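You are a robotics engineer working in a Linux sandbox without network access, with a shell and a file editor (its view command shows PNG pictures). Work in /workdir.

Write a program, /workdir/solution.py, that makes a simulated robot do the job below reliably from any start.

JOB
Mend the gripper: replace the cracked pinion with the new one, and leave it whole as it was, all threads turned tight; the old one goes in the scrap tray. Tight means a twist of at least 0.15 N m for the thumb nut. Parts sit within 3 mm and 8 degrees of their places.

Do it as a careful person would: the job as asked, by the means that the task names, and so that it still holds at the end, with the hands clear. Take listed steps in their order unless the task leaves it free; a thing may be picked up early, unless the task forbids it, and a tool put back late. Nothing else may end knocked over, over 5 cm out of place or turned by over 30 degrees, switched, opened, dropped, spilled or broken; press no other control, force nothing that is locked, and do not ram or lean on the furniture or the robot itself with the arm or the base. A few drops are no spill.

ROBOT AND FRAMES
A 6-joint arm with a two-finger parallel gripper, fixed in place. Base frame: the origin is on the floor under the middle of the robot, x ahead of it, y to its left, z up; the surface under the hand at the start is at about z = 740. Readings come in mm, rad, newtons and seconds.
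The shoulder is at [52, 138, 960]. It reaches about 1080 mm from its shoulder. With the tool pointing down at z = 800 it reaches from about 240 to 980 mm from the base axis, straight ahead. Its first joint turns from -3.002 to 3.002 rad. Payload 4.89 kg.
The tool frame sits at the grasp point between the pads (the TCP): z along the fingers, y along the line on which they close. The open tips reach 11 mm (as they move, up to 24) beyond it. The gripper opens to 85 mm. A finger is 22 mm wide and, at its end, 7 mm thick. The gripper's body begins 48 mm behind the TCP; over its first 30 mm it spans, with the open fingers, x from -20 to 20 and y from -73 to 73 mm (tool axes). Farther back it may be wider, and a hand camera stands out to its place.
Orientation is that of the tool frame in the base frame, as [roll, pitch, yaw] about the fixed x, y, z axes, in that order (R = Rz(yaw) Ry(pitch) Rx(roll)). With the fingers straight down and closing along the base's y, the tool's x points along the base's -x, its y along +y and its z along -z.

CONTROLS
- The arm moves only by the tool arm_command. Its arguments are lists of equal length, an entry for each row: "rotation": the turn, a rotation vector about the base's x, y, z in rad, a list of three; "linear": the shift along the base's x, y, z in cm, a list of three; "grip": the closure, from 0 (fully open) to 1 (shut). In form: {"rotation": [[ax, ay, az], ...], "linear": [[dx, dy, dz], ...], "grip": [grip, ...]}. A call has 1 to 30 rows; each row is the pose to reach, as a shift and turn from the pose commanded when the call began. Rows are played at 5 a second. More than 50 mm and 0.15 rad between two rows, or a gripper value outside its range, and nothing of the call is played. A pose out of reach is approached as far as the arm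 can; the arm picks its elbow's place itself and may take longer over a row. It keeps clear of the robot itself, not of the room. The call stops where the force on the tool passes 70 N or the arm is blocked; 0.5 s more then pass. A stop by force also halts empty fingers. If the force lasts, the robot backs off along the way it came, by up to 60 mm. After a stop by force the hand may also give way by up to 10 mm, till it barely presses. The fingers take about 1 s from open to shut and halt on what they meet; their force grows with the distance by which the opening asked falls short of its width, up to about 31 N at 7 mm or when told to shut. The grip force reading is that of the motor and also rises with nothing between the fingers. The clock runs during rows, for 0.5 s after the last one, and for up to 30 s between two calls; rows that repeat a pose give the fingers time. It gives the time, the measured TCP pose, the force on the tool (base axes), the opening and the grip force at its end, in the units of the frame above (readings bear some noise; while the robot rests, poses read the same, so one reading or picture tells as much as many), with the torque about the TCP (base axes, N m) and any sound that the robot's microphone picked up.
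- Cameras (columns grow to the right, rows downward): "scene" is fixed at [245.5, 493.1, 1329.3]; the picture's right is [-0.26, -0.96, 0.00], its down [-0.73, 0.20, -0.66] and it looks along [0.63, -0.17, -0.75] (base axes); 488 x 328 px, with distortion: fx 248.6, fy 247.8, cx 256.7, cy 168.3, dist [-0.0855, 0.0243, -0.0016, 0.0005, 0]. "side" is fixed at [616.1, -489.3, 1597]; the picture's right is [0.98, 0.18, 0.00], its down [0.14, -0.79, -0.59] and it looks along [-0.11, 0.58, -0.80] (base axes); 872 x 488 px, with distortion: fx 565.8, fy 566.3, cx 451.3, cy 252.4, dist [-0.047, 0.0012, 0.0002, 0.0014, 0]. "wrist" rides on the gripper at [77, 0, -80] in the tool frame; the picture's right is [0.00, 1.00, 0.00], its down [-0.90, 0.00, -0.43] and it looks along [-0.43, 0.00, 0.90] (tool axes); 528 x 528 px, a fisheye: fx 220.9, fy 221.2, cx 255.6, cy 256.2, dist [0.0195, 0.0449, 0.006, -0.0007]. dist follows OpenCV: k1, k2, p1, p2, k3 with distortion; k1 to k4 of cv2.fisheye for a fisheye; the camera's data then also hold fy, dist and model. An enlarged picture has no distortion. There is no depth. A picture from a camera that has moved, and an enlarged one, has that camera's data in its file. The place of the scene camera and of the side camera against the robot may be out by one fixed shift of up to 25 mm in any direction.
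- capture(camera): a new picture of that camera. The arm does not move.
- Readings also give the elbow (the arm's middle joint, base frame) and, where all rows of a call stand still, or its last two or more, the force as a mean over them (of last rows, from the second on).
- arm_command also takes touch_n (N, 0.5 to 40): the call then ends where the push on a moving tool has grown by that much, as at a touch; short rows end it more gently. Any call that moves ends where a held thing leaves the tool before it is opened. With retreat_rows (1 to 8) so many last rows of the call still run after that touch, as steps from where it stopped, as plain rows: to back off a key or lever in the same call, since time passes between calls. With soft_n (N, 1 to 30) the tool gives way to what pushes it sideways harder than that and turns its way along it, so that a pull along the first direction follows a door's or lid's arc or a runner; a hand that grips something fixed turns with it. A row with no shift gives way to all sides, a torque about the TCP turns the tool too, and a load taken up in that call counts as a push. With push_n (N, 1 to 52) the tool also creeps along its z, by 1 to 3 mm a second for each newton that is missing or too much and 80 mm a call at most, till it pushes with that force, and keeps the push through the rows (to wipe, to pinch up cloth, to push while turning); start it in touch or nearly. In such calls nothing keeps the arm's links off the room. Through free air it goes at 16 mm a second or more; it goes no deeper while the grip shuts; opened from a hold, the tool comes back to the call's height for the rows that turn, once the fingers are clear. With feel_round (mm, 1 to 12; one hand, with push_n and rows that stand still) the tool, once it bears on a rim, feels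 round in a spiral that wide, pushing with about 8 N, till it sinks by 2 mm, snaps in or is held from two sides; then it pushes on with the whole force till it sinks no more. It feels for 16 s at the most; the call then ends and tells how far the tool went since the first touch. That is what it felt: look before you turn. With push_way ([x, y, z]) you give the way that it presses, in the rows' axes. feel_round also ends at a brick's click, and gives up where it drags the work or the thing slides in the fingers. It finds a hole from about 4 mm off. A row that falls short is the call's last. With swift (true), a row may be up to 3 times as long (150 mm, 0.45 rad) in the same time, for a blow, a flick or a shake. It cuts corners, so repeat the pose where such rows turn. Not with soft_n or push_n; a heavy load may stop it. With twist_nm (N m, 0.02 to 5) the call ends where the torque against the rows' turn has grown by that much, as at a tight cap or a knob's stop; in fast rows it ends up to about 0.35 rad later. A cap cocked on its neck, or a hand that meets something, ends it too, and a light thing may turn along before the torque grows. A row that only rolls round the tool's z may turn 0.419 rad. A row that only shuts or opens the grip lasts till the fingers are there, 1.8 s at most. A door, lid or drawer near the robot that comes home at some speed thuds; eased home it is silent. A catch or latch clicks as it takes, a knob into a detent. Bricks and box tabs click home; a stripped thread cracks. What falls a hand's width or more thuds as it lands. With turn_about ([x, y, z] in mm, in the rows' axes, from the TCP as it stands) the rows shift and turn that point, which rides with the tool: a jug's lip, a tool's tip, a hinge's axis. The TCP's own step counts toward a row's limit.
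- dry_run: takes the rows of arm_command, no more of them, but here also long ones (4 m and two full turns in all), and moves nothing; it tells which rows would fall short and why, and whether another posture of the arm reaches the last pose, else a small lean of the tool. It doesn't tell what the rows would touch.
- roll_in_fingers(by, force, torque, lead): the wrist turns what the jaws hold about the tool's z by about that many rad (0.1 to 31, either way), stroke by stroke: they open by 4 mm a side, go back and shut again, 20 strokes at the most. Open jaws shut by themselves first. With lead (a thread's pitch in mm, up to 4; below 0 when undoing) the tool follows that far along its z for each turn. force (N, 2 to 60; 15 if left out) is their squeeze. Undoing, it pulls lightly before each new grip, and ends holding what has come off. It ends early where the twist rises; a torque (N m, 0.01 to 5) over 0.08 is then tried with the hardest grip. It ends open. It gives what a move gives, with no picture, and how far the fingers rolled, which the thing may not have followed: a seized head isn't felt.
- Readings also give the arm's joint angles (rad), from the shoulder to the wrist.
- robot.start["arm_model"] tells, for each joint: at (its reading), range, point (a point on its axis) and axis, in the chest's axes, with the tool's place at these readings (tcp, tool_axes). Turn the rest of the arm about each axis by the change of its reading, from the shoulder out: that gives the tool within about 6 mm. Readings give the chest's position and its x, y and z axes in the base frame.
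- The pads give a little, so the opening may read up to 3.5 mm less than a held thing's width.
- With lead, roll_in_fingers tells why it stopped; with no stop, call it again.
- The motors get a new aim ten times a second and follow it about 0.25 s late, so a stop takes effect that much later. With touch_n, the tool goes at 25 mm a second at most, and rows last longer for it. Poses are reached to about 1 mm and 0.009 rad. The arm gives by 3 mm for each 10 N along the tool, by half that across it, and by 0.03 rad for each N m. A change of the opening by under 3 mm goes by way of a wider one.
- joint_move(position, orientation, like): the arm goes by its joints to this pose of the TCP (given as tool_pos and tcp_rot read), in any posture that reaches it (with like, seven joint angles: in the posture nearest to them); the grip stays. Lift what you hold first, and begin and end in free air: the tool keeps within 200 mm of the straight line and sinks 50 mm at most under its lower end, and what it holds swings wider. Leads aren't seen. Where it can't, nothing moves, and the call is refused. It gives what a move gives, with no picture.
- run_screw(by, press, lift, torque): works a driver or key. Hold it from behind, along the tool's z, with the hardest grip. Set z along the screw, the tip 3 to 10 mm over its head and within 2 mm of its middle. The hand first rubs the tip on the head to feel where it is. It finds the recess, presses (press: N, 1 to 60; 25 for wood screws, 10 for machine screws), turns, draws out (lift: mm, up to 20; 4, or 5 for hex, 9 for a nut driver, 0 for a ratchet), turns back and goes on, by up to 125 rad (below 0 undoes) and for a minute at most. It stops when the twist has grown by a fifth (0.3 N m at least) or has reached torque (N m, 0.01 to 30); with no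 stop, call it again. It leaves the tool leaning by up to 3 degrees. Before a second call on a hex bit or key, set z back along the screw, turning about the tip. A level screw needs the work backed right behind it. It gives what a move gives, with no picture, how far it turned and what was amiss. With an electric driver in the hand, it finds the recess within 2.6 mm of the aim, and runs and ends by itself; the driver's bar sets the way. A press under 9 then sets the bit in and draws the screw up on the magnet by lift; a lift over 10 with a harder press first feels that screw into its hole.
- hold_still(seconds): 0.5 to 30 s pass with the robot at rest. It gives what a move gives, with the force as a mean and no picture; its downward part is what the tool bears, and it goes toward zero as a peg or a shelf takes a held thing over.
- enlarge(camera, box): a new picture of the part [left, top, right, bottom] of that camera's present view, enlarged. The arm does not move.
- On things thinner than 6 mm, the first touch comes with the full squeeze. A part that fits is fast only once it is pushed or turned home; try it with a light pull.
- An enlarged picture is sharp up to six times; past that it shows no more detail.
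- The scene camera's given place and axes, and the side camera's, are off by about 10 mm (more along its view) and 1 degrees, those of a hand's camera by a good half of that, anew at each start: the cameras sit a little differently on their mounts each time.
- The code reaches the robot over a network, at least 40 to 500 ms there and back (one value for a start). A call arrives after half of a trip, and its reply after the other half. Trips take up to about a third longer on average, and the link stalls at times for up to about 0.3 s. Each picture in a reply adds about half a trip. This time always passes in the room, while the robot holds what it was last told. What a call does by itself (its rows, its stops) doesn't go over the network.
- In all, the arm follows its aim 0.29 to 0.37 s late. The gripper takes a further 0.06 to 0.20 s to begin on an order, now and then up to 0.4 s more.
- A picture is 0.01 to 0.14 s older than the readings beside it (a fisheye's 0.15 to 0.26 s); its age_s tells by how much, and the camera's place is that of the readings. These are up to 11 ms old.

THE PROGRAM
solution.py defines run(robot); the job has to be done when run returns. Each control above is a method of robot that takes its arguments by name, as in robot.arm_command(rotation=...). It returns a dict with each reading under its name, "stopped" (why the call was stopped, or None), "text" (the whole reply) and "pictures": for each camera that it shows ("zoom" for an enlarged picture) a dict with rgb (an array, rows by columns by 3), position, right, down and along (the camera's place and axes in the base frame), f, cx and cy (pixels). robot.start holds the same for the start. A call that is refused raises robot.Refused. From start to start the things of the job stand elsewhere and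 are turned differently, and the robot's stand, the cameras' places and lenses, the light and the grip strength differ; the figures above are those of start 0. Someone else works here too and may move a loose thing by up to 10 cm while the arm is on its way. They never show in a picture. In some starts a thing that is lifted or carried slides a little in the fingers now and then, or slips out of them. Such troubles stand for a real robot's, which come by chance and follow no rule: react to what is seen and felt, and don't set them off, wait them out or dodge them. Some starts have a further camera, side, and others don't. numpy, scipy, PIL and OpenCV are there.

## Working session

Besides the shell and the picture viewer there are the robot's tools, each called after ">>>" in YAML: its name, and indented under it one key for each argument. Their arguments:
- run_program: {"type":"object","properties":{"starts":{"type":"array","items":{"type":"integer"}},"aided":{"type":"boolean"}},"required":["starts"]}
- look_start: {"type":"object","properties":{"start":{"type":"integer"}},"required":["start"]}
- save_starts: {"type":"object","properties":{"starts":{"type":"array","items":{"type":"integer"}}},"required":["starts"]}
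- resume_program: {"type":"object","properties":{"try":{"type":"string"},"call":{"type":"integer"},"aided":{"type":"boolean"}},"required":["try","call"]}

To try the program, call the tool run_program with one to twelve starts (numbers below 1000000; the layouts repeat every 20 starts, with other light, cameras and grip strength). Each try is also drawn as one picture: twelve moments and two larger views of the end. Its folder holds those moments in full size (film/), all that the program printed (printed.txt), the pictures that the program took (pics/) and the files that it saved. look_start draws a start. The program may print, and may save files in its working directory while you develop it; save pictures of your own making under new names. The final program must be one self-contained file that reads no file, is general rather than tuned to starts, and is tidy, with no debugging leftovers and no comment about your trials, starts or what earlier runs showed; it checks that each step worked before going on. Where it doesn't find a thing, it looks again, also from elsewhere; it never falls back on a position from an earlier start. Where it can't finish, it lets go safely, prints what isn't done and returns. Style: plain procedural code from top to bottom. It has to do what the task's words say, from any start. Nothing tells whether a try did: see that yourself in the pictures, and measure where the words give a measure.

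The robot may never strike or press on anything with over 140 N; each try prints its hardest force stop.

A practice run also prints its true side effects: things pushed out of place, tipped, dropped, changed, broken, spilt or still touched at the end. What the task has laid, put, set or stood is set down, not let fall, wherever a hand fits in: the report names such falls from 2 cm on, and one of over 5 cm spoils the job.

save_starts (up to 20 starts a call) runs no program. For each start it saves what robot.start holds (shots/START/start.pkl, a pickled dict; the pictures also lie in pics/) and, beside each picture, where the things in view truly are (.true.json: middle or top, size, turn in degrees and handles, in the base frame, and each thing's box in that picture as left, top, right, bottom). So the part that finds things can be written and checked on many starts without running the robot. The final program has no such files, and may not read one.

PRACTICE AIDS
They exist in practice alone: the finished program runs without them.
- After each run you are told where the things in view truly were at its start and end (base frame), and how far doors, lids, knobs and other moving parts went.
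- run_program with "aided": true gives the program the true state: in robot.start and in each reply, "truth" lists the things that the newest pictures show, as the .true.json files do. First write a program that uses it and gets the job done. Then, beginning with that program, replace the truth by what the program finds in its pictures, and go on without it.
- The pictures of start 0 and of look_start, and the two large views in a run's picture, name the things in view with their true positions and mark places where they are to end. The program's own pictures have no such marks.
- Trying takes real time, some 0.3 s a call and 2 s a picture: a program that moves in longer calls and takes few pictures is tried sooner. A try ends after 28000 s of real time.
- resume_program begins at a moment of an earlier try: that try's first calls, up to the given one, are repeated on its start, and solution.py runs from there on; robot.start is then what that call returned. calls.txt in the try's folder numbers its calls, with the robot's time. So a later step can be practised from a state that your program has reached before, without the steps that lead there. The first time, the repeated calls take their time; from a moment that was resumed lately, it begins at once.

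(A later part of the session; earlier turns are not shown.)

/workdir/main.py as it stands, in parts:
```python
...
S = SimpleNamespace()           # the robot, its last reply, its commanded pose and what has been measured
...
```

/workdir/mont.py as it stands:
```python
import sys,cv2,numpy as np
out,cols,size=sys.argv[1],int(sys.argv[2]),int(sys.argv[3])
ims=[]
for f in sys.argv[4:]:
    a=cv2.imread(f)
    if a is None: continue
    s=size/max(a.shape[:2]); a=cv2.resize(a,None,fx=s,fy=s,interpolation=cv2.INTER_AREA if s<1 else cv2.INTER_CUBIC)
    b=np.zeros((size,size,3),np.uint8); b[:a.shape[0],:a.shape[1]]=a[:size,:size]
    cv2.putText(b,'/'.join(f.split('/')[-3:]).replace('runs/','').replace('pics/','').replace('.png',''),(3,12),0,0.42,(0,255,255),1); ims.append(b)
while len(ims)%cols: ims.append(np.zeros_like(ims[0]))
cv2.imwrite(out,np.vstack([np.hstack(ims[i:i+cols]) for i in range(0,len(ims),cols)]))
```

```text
truly, at the end (base frame, mm): gripper jaw middle [623.0, 156.0, 815.0], turned -45.0 degrees; gripper jaw middle [664.0, 141.0, 815.0], turned 135.0 degrees; new pinion middle [643.0, 148.0, 797.0], turned 45.0 degrees; bearing bridge middle [644.0, 149.0, 832.0], turned -45.0 degrees; thumb nut middle [607.0, 112.0, 835.0], turned -72.0 degrees; thumb nut middle [680.0, 185.0, 835.0], turned 26.0 degrees; cracked pinion middle [891.0, -100.0, 756.0], turned 0.0 degrees; scrap top [891.0, -99.0, 744.0], turned -48.0 degrees; leaflet middle [918.0, 268.0, 873.0], turned -53.0 degrees; scrap tray middle [891.0, -99.0, 755.0], turned -48.0 degrees
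-3.3, 0.0]
[793.3] in hand near thumb nut [-0.24 -0.22 -1.08] 0.0 0.77 | [ 0.04 -0.22 -1.26] [-0.5  0. ] 0.78
[793.3] nut foot [  0.56 -51.91  87.9 ]
[808.3] roll 0.25 0.73 the twist at the wrist rose to the torque asked for
[814.7] sight far thumb nut [225.71  36.29   0.  ] [0.53 0.06 0.   0.   0.   0.  ] 0.67
[824.7] grip far thumb nut 25.8 29.2 [0.3, 0.5, 1.0]
[824.7] standing far thumb nut [-0.02 -0.18  0.  ] 0.0 0.74 bias [ 0.73 -0.   -0.93] foot [225.66  36.83   0.  ]
[833.2] in hand far thumb nut [ 0.15 -0.09 -0.27] 0.0 0.76 | [ 0.32 -0.1  -0.37] [-0.27  0.  ] 0.77
[839.0] touch [ -0.18  51.92 121.37] [0.6, -1.8, 0.6]
[840.2] touch [ -0.18  51.92 121.37] [1.3, -0.4, -0.1]
[840.2] slide far thumb nut True [ 0.17 51.88 93.93] [1.3, -0.4, -0.1]
[841.8] stroke 5.76 -85.29 [3.3, -2.3, 0.3] [-0.02, -0.01, 0.02]
[848.2] grip far thumb nut 25.8 28.8 [-1.4, -1.6, 0.6]
[851.0] stroke 5.13 -85.29 [2.8, -5.5, -0.1] [-0.19, 0.09, 0.03]
[857.9] grip far thumb nut 26.0 29.2 [0.2, -0.6, -0.2]
[860.7] stroke 4.49 -85.29 [3.4, -3.5, 0.1] [-0.05, -0.03, 0.0]
[868.1] grip far thumb nut 25.9 28.8 [0.5, 1.3, 0.8]
[871.1] stroke 3.85 -85.29 [3.2, -6.1, -0.6] [-0.23, -0.12, 0.0]
[877.9] grip far thumb nut 26.0 28.8 [0.7, -0.3, -0.2]
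[880.7] stroke 3.22 -85.29 [0.6, -2.9, 0.4] [-0.04, -0.01, 0.02]
[887.7] grip far thumb nut 26.1 29.2 [-1.1, -0.6, 0.3]
[890.5] stroke 2.58 -85.29 [3.1, -5.7, 0.0] [0.0, -0.18, 0.04]
[897.2] grip far thumb nut 25.8 28.8 [0.4, 1.0, 0.0]
[900.0] stroke 1.94 -85.29 [3.0, -4.1, -0.3] [-0.06, -0.02, 0.01]
[907.5] grip far thumb nut 25.9 29.0 [-0.5, -0.7, 0.1]
[910.2] stroke 1.31 -85.29 [1.0, -4.2, 0.6] [-0.05, -0.03, 0.02]
[916.8] grip far thumb nut 26.1 28.4 [1.7, 1.4, 0.8]
[919.6] stroke 0.67 -85.29 [4.9, -4.0, 0.1] [-0.13, 0.09, 0.03]
[926.4] grip far thumb nut 25.9 28.3 [-1.1, -0.8, 0.1]
[929.2] stroke 0.03 -85.29 [4.0, -3.6, -0.8] [-0.04, 0.04, 0.05]
[936.0] grip far thumb nut 25.9 29.1 [0.5, 0.4, 0.3]
[937.2] stop stopped in row 3: the torque grew by the amount asked; the commanded pose is now the measured one
[937.2] stroke 0 120.87 [0.5, 0.2, -0.8] [0.0, 0.05, -0.11]
[943.0] grip far thumb nut 26.2 28.6 [-3.4, -1.7, 0.2]
[943.0] in hand far thumb nut [ 0.74 -0.14 -0.61] 0.0 0.75 | [ 0.68 -0.14 -0.57] [0.12 0.  ] 0.75
[943.0] nut foot [ 0.16 52.06 88.07]
[958.5] roll 0.25 0.45 the twist at the wrist rose to the torque asked for
[964.3] marks [[-62.69 -34.33  55.2 ]
 [-62.74 -26.19  55.2 ]
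 [ 63.21  26.43  55.2 ]
 [ 63.22  34.56  55.2 ]]
True

start 11: the program ran to its end; ended at 209 s after 103 calls; force stops 0; side effects: none; picture: runs/014_start11/film.png
truly, at the start (base frame, mm): gripper jaw middle [587.0, 262.0, 815.0], turned -45.0 degrees; gripper jaw middle [629.0, 247.0, 815.0], turned 135.0 degrees; new pinion middle [393.0, 393.0, 752.0], turned -33.0 degrees; bearing bridge middle [608.0, 254.0, 832.0], turned -45.0 degrees; thumb nut middle [571.0, 218.0, 835.0], turned -45.0 degrees; thumb nut middle [645.0, 291.0, 835.0], turned -45.0 degrees; cracked pinion middle [608.0, 254.0, 797.0], turned -45.0 degrees; scrap top [856.0, 7.0, 744.0], turned -48.0 degrees; scrap tray middle [856.0, 7.0, 755.0], turned -48.0 degrees
truly, at the end (base frame, mm): gripper jaw middle [587.0, 262.0, 815.0], turned -45.0 degrees; gripper jaw middle [629.0, 247.0, 815.0], turned 135.0 degrees; new pinion middle [393.0, 393.0, 752.0], turned -33.0 degrees; bearing bridge middle [608.0, 254.0, 832.0], turned -45.0 degrees; thumb nut middle [794.0, 104.0, 747.0], turned -2.0 degrees; thumb nut middle [645.0, 291.0, 835.0], turned -45.0 degrees; cracked pinion middle [608.0, 254.0, 797.0], turned -45.0 degrees; scrap top [856.0, 7.0, 744.0], turned -48.0 degrees; leaflet middle [860.0, 371.0, 873.0], turned -30.0 degrees; scrap tray middle [856.0, 7.0, 755.0], turned -48.0 degrees
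[41.8] calibration 9 [ 6.17  1.86 -8.94 -0.81  0.75 -0.92 -2.5   2.59 -0.21  1.19  0.03  0.06  0.13 -0.03 -0.06  0.01] 0.21 ERR [ 0.02 -0.06] -0.21 -0.08
[50.6] blobs [array([-249.97,  -56.36,   -0.  ])]
[56.6] sight new pinion [-249.1   -54.63   -0.  ] [-0.23  1.46  0.    0.    0.    0.21] 0.59
[81.6] grip near thumb nut 26.1 27.8 [-0.4, -0.3, 0.8]
[81.6] standing near thumb nut [-0.03  0.21  0.  ] 0.0 0.79 bias [ 0.3  -0.   -0.39] foot [  0.32 -51.73  88.  ]
[85.6] pull 0.64 [ -0.18 -51.88 116.01] [1.1, 3.1, -0.1]
[94.0] grip near thumb nut 26.0 27.9 [0.6, 0.4, 0.0]
[97.1] pull 1.27 [  0.31 -51.95 115.91] [3.6, -1.0, -1.3]
[105.1] grip near thumb nut 26.0 27.9 [-1.2, 0.2, -0.6]
[108.2] pull 1.91 [  0.74 -51.95 117.71] [2.4, -3.4, -0.7]
[115.8] grip near thumb nut 25.8 27.7 [0.3, -0.8, 0.4]
[119.0] pull 2.55 [ -0.11 -52.09 118.51] [-0.5, -1.4, 3.5]
[127.4] grip near thumb nut 25.9 27.6 [1.3, 0.4, 0.3]
[133.2] pull 3.18 [  0.31 -51.95 118.31] [-0.7, -1.3, -0.1]
[141.8] grip near thumb nut 25.3 27.6 [0.8, 0.6, 0.4]
[146.6] pull 3.82 [  0.95 -51.88 117.41] [3.1, -0.9, 0.8]
[154.7] grip near thumb nut 26.2 28.3 [4.6, 0.4, 0.6]
[159.4] pull 4.46 [  0.74 -51.81 118.91] [4.1, -3.1, -0.7]
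[167.7] grip near thumb nut 26.0 28.0 [6.3, 2.3, 0.1]
[172.3] pull 5.09 [  1.09 -51.88 120.51] [0.6, -0.6, 0.0]
[180.2] grip near thumb nut 25.8 27.8 [-0.5, 0.0, 0.3]
[185.0] pull 5.73 [  0.66 -51.74 121.41] [1.2, 0.2, 1.1]
[193.0] grip near thumb nut 25.9 28.0 [3.4, 0.2, 0.1]
[198.1] free 6.37 [2.1, -0.5, -1.3]
Not done: the near thumb nut slipped out of the fingers

start 12: the program ran to its end; ended at 1025 s after 625 calls; force stops 0; side effects: none; picture: runs/014_start12/film.png
truly, at the start (base frame, mm): gripper jaw middle [552.0, 226.0, 815.0], turned -45.0 degrees; gripper jaw middle [594.0, 212.0, 815.0], turned 135.0 degrees; new pinion middle [405.0, 274.0, 752.0], turned 146.0 degrees; bearing bridge middle [573.0, 219.0, 832.0], turned -45.0 degrees; thumb nut middle [536.0, 182.0, 835.0], turned -45.0 degrees; thumb nut middle [610.0, 256.0, 835.0], turned -45.0 degrees; cracked pinion middle [573.0, 219.0, 797.0], turned -45.0 degrees; scrap top [820.0, -28.0, 744.0], turned -48.0 degrees
truly, at the end (base frame, mm): gripper jaw middle [552.0, 226.0, 815.0], turned -45.0 degrees; gripper jaw middle [594.0, 212.0, 815.0], turned 135.0 degrees; new pinion middle [573.0, 219.0, 797.0], turned 135.0 degrees; bearing bridge middle [573.0, 219.0, 832.0], turned -45.0 degrees; thumb nut middle [536.0, 182.0, 835.0], turned -71.0 degrees; thumb nut middle [610.0, 256.0, 835.0], turned -75.0 degrees; cracked pinion middle [821.0, -28.0, 756.0], turned 0.0 degrees; scrap top [820.0, -28.0, 744.0], turned -48.0 degrees; leaflet middle [882.0, 383.0, 873.0], turned -32.0 degrees; scrap tray middle [820.0, -28.0, 755.0], turned -48.0 degrees
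.54   0.  ] [-0.33  0.17  0.    0.    0.    0.  ] 0.66
[869.1] grip far thumb nut 26.0 29.8 [-0.8, 0.4, 0.9]
[869.1] standing far thumb nut [ 0.06 -0.06  0.  ] 0.0 0.75 bias [ 0.87 -0.   -1.07] foot [215.38  40.44   0.  ]
[878.0] in hand far thumb nut [ 0.06 -0.05 -0.13] 0.0 0.77 | [-0.26 -0.05  0.11] [0.41 0.  ] 0.77
[884.9] touch [ -0.35  52.25 121.94] [-1.3, -3.9, -1.7]
[886.1] touch [ -0.84  52.32 127.04] [0.7, -3.1, -1.9]
[886.1] slide far thumb nut True [ -0.63  52.43 100.57] [0.7, -3.1, -1.9]
[887.6] in hand far thumb nut [-0.19  0.02  0.14] 0.0 0.77 | [-0.21  0.02  0.15] [0.04 0.  ] 0.77
[892.6] touch [ -0.14  51.9  120.54] [0.7, 0.6, 0.4]
[893.9] touch [ -0.14  51.9  120.54] [0.4, 0.7, 1.1]
[893.9] slide far thumb nut True [-0.09 51.87 94.22] [0.4, 0.7, 1.1]
[895.5] stroke 5.76 -85.23 [0.5, 2.3, 0.2] [-0.02, 0.0, 0.02]
[902.4] grip far thumb nut 26.0 29.9 [0.9, 2.5, -0.3]
[905.3] stroke 5.13 -85.23 [2.2, 4.1, -0.5] [-0.02, 0.02, 0.0]
[912.7] grip far thumb nut 25.9 29.9 [1.8, 1.4, 0.1]
[915.6] stroke 4.49 -85.23 [2.5, 3.5, 0.1] [-0.02, 0.0, 0.04]
[922.3] grip far thumb nut 25.7 29.8 [2.4, 1.5, 0.3]
[925.3] stroke 3.85 -85.23 [2.0, 3.5, -0.7] [0.03, -0.06, 0.04]
[932.8] grip far thumb nut 26.1 29.3 [0.5, 0.9, 0.2]
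[935.8] stroke 3.22 -85.23 [-2.4, 3.4, 0.9] [-0.08, -0.06, 0.01]
[943.6] grip far thumb nut 26.0 29.3 [1.0, 1.5, 1.3]
[946.5] stroke 2.58 -85.23 [-2.1, 7.1, 2.9] [0.04, 0.03, -0.02]
[954.4] grip far thumb nut 25.7 30.1 [0.6, 1.8, -0.3]
[957.3] stroke 1.94 -85.23 [-3.5, 6.9, 1.8] [0.08, 0.03, 0.04]
[964.5] grip far thumb nut 25.9 30.1 [-1.5, -2.2, 0.2]
[967.4] stroke 1.31 -85.23 [0.5, 2.9, -0.1] [-0.04, 0.0, 0.03]
[974.8] grip far thumb nut 25.8 30.1 [0.6, 1.6, 0.0]
[977.6] stroke 0.67 -85.23 [1.0, 3.4, 0.0] [0.0, 0.01, -0.01]
[984.5] grip far thumb nut 25.9 29.6 [1.6, 2.0, 0.7]
[987.4] stroke 0.03 -85.23 [0.2, 1.3, -0.2] [0.01, 0.0, 0.03]
[994.1] grip far thumb nut 25.8 29.9 [0.9, 1.7, 0.4]
[995.4] stop stopped in row 4: the torque grew by the amount asked; the commanded pose is now the measured one
[995.4] stroke 0 107.58 [1.3, -0.3, 0.1] [-0.03, 0.05, 0.02]
[1002.0] grip far thumb nut 26.0 30.2 [-0.1, 2.0, -0.2]
[1002.0] in hand far thumb nut [-0.02 -0.05  0.11] 0.0 0.79 | [-0.08 -0.05  0.14] [0.09 0.  ] 0.79
[1002.0] nut foot [-0.05 51.93 88.35]
[1017.4] roll 0.25 0.49 the twist at the wrist rose to the torque asked for
[1024.2] marks [[-63.   -34.39  55.2 ]
 [-63.02 -26.24  55.2 ]
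 [ 62.77  26.38  55.2 ]
 [ 62.81  34.53  55.2 ]]
True
```

```bash
cd /workdir; cat > dbg.py <<'E'


def note(*a):
    np.set_printoptions(precision=2, suppress=True, linewidth=250)
    f = lambda x: round(float(x), 2) if isinstance(x, (float, np.floating)) else x
    with open("log.txt", "a") as out:
        print(f"[{S.reply['clock']}]", *[f(x) for x in a], file=out)
E
tail -12 runs/014_start7/calls.txt | cut -c1-250; tail -8 runs/014_start11/calls.txt | cut -c1-250; grep -h "in hand" runs/014_start*/printed.txt | awk -F'[][]' '{split($4,a," "); if (a[1]^2+a[3]^2>1.2^2) print}' | cut -c1-150; grep -H calibration runs/014*/printed.txt | sed 's/.*start\([0-9]*\).*\] /\1 /' ; ls runs/014_start7/film
```

```text
278 440.7 s arm_command
279 441.7 s arm_command
280 442.7 s arm_command
281 443.7 s arm_command
282 444.7 s arm_command
283 446.1 s arm_command
284 446.2 s enlarge
285 448.9 s arm_command
286 450.1 s arm_command
287 451.5 s arm_command
288 452.7 s arm_command
289 454.7 s arm_command
96 193.0 s arm_command
97 196.1 s arm_command
98 198.1 s arm_command
99 199.8 s arm_command
100 201.4 s arm_command
101 203.1 s arm_command
102 204.6 s arm_command
103 208.3 s arm_command
[226.5] in hand near thumb nut [ 0.74  0.02 -2.44] 0.0 0.76 | [ 0.71  0.02 -2.42] [0.06 0.  ] 0.76
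[1008.7] in hand far thumb nut [ 0.82  0.05 -1.1 ] 0.0 0.77 | [ 0.71  0.05 -1.03] [0.19 0.  ] 0.77
[538.4] in hand new pinion [ 1.09  0.02 -1.36] 45.08 0.52 | [ 0.88  0.02 -1.39] [ 0.75 45.05] 0.53
[189.9] in hand near thumb nut [ 0.01 -0.06 -1.26] 0.0 0.8 | [-0.23 -0.05 -1.1 ] [0.36 0.  ] 0.8
[549.7] in hand new pinion [ 1.63  0.11 -1.74] 45.23 0.5 | [ 1.61  0.11 -1.74] [ 0.05 45.23] 0.5
[635.4] in hand bearing [-0.65  0.   -1.17] 0.0 0.81 | [-0.59 -0.   -1.21] [-0.15  0.  ] 0.81
[204.6] in hand near thumb nut [ 0.4   0.37 -1.19] 0.0 0.79 | [ 0.67  0.34 -1.43] [-0.35  0.  ] 0.79
[345.4] in hand far thumb nut [ 0.45  0.31 -1.83] 0.0 0.79 | [ 0.56  0.32 -1.91] [-0.24  0.  ] 0.79
[360.0] in hand far thumb nut [ 0.22  0.18 -2.45] 0.0 0.77 | [ 0.48  0.2  -2.66] [-0.39  0.  ] 0.77
[518.2] in hand cracked pinion [-1.42  0.07  1.85] 45.57 0.48 | [-1.21  0.06  1.84] [-0.52 45.55] 0.48
[522.8] in hand cracked pinion [ 1.38  0.21 -1.3 ] 45.7 0.51 | [ 1.83  0.06 -0.7 ] [-2.82 45.09] 0.52
[565.4] in hand new pinion [ 1.12  0.19 -1.35] 45.35 0.5 | [-0.04  0.18 -0.47] [ 0.4  45.34] 0.49
[860.3] in hand near thumb nut [ 1.59 -0.05 -0.63] 0.0 0.79 | [ 1.59 -0.05 -0.63] [-0.  0.] 0.79
[180.2] in hand near thumb nut [ 0.9   0.02 -4.59] 0.0 0.76 | [ 0.09  0.05 -3.99] [1.18 0.  ] 0.78
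[406.4] in hand bearing [ 0.11 -0.04 -3.11] 0.0 0.79 | [ 0.2  -0.04 -3.19] [-0.14  0.  ] 0.79
[447.5] in hand spacer bush [ 0.35 -0.01  1.9 ] 0.0 0.72 | [ 1.02 -0.02  1.35] [-0.97  0.  ] 0.73
[493.8] in hand cracked pinion [ 0.92  0.02 -0.98] 45.12 0.51 | [-0.37  0.01 -0.3 ] [ 1.92 45.02] 0.53
[346.1] in hand far thumb nut [-1.89 -0.18 -1.15] 0.0 0.77 | [-0.94 -0.24 -1.9 ] [-1.21  0.  ] 0.78
[386.7] in hand bearing bridge [-1.78  0.02  1.25] 0.1 0.68 | [-1.24 -0.   -0.03] [-0.96  0.14] 0.69
[576.5] in hand cracked pinion [ 1.39  0.   -1.53] 45.85 0.5 | [ 0.6  -0.07 -1.11] [ 1.41 45.52] 0.51
[1126.1] in hand far thumb nut [-0.69  0.14 -1.3 ] 0.0 0.8 | [-0.33  0.12 -1.55] [-0.6  0. ] 0.8
1 -0.39 -0.11
10 -0.07 -0.18
11 -0.21 -0.08
12 -0.14 -0.12
2 0.1 -0.04
3 -0.67 -0.06
4 -0.05 -0.12
5 -0.42 -0.19
6 -0.34 -0.2
7 0.16 -0.09
8 -0.63 -0.1
9 -0.25 -0.11
00_0s.png
01_27s.png
02_48s.png
03_71s.png
04_95s.png
05_120s.png
06_151s.png
07_188s.png
08_235s.png
09_297s.png
10_371s.png
11_455s.png
```

View /workdir/runs/014_start7/film.png

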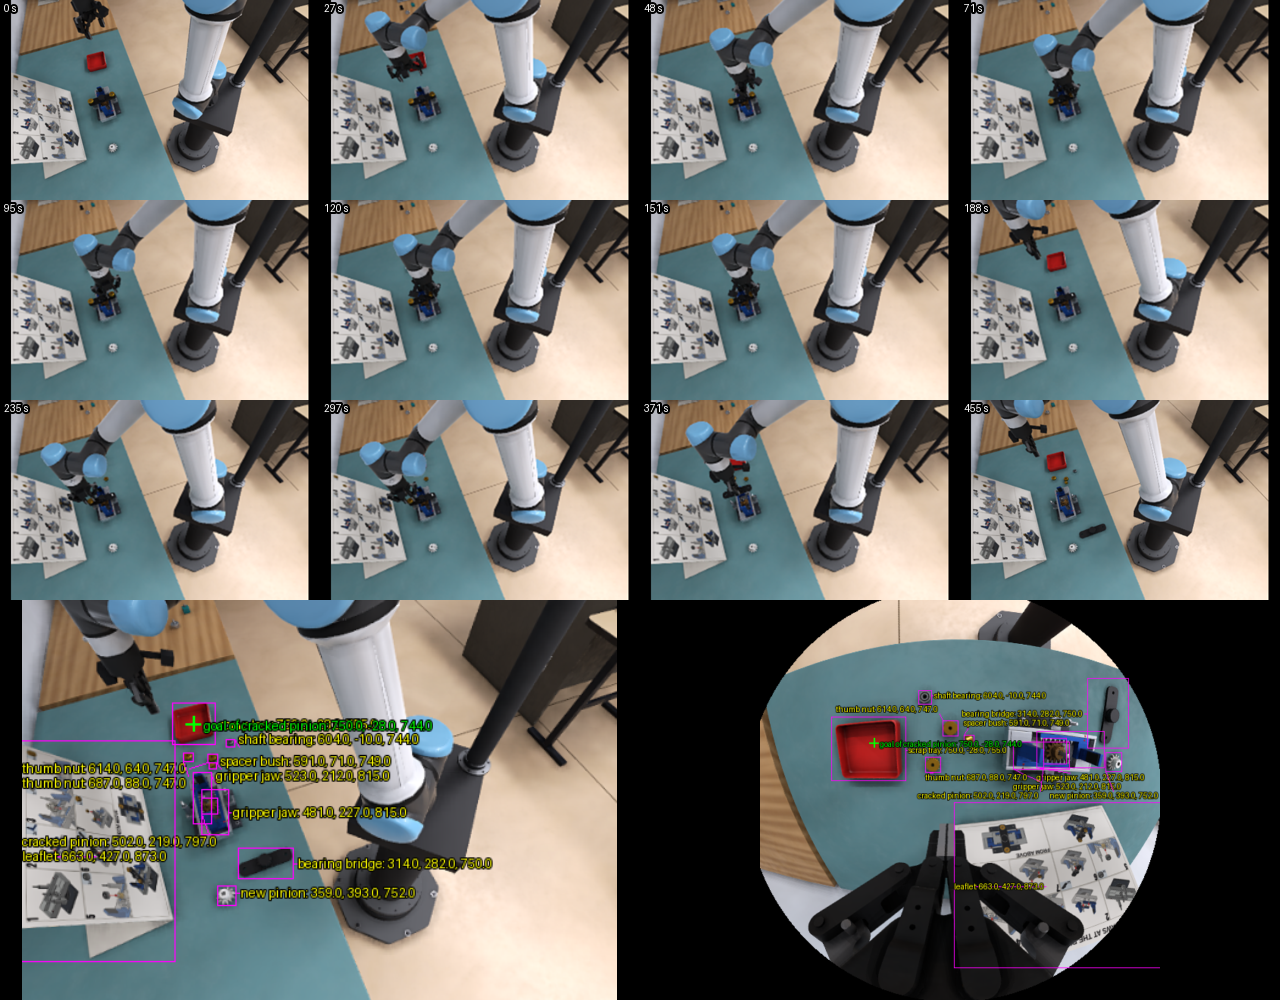

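```bash
cd /workdir && grep -c blobs runs/014*/printed.txt | tr '\n' ' '; grep -h "sight" runs/014*/printed.txt | awk '{print $2,$3,$NF}' | sed 's/\[.* / /' | sort | awk '{k=$1" "$2; if($1=="bearing" && $2!="bridge")k="bearing"; if(!(k in m)||$NF<m[k])m[k]=$NF} END{for(k in m)print k,m[k]}'; grep -h "tray\|down cracked" runs/014_start4/printed.txt; grep -h " down " runs/014_start{1,2,3,4}/printed.txt | cut -d']' -f2 | tr '\n' ';'; python mont.py pics/m.png 3 520 runs/003_start0/obl0.png runs/003_start0/obl1.png runs/008_start0/e0.png runs/008_start0/g0.png runs/008_start0/g2.png runs/008_start0/e2.png
```

```text
runs/014_start1/printed.txt:1 runs/014_start10/printed.txt:1 runs/014_start11/printed.txt:1 runs/014_start12/printed.txt:1 runs/014_start2/printed.txt:1 runs/014_start3/printed.txt:1 runs/014_start4/printed.txt:1 runs/014_start5/printed.txt:2 runs/014_start6/printed.txt:1 runs/014_start7/printed.txt:1 runs/014_start8/printed.txt:1 runs/014_start9/printed.txt:1 sight new 0.0
sight near 0.66
sight bearing 0.69
sight far 0.65
sight spacer 0.65
[516.1] tray [348.88  -0.04   0.05] (112.20182037353516, 133.86187744140625) 42.27
[519.4] tray [349.04  -1.38   0.05] (114.61592102050781, 132.60379028320312) 41.99
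[532.6] down cracked pinion [315.34 -22.01   2.69]
 down near thumb nut [189.13 -31.63  -0.05; down far thumb nut [225.69  34.67  -0.31; down bearing bridge [-191.42  -90.21    0.16; down bearing [234.25 -91.85  -0.07; down spacer bush [175.97 -96.47  -0.26; down cracked pinion [350.96   0.53   4.31; down near thumb nut [189.54 -31.86  -0.39; down far thumb nut [215.09  39.43  -0.33; down bearing bridge [-198.18  -91.54   -1.04; down bearing [233.78 -93.14  -0.38; down spacer bush [175.95 -96.14  -0.7 ; down cracked pinion [351.25  -0.45   3.26; down near thumb nut [189.61 -30.55   0.06; down far thumb nut [222.01  38.38  -0.38; down bearing bridge [-200.61  -82.59    0.  ; down bearing [228.   -94.37  -0.3 ; down spacer bush [ 175.97 -133.34   -0.48; down cracked pinion [343.13  -5.4    5.86; down near thumb nut [187.86 -29.89   0.14; down far thumb nut [234.39 -91.92  -0.08; down bearing bridge [-197.11  -82.8     0.14; down bearing [ 175.23 -136.13    0.17; down spacer bush [176.93  30.83   0.23; down cracked pinion [315.34 -22.01   2.69;
```

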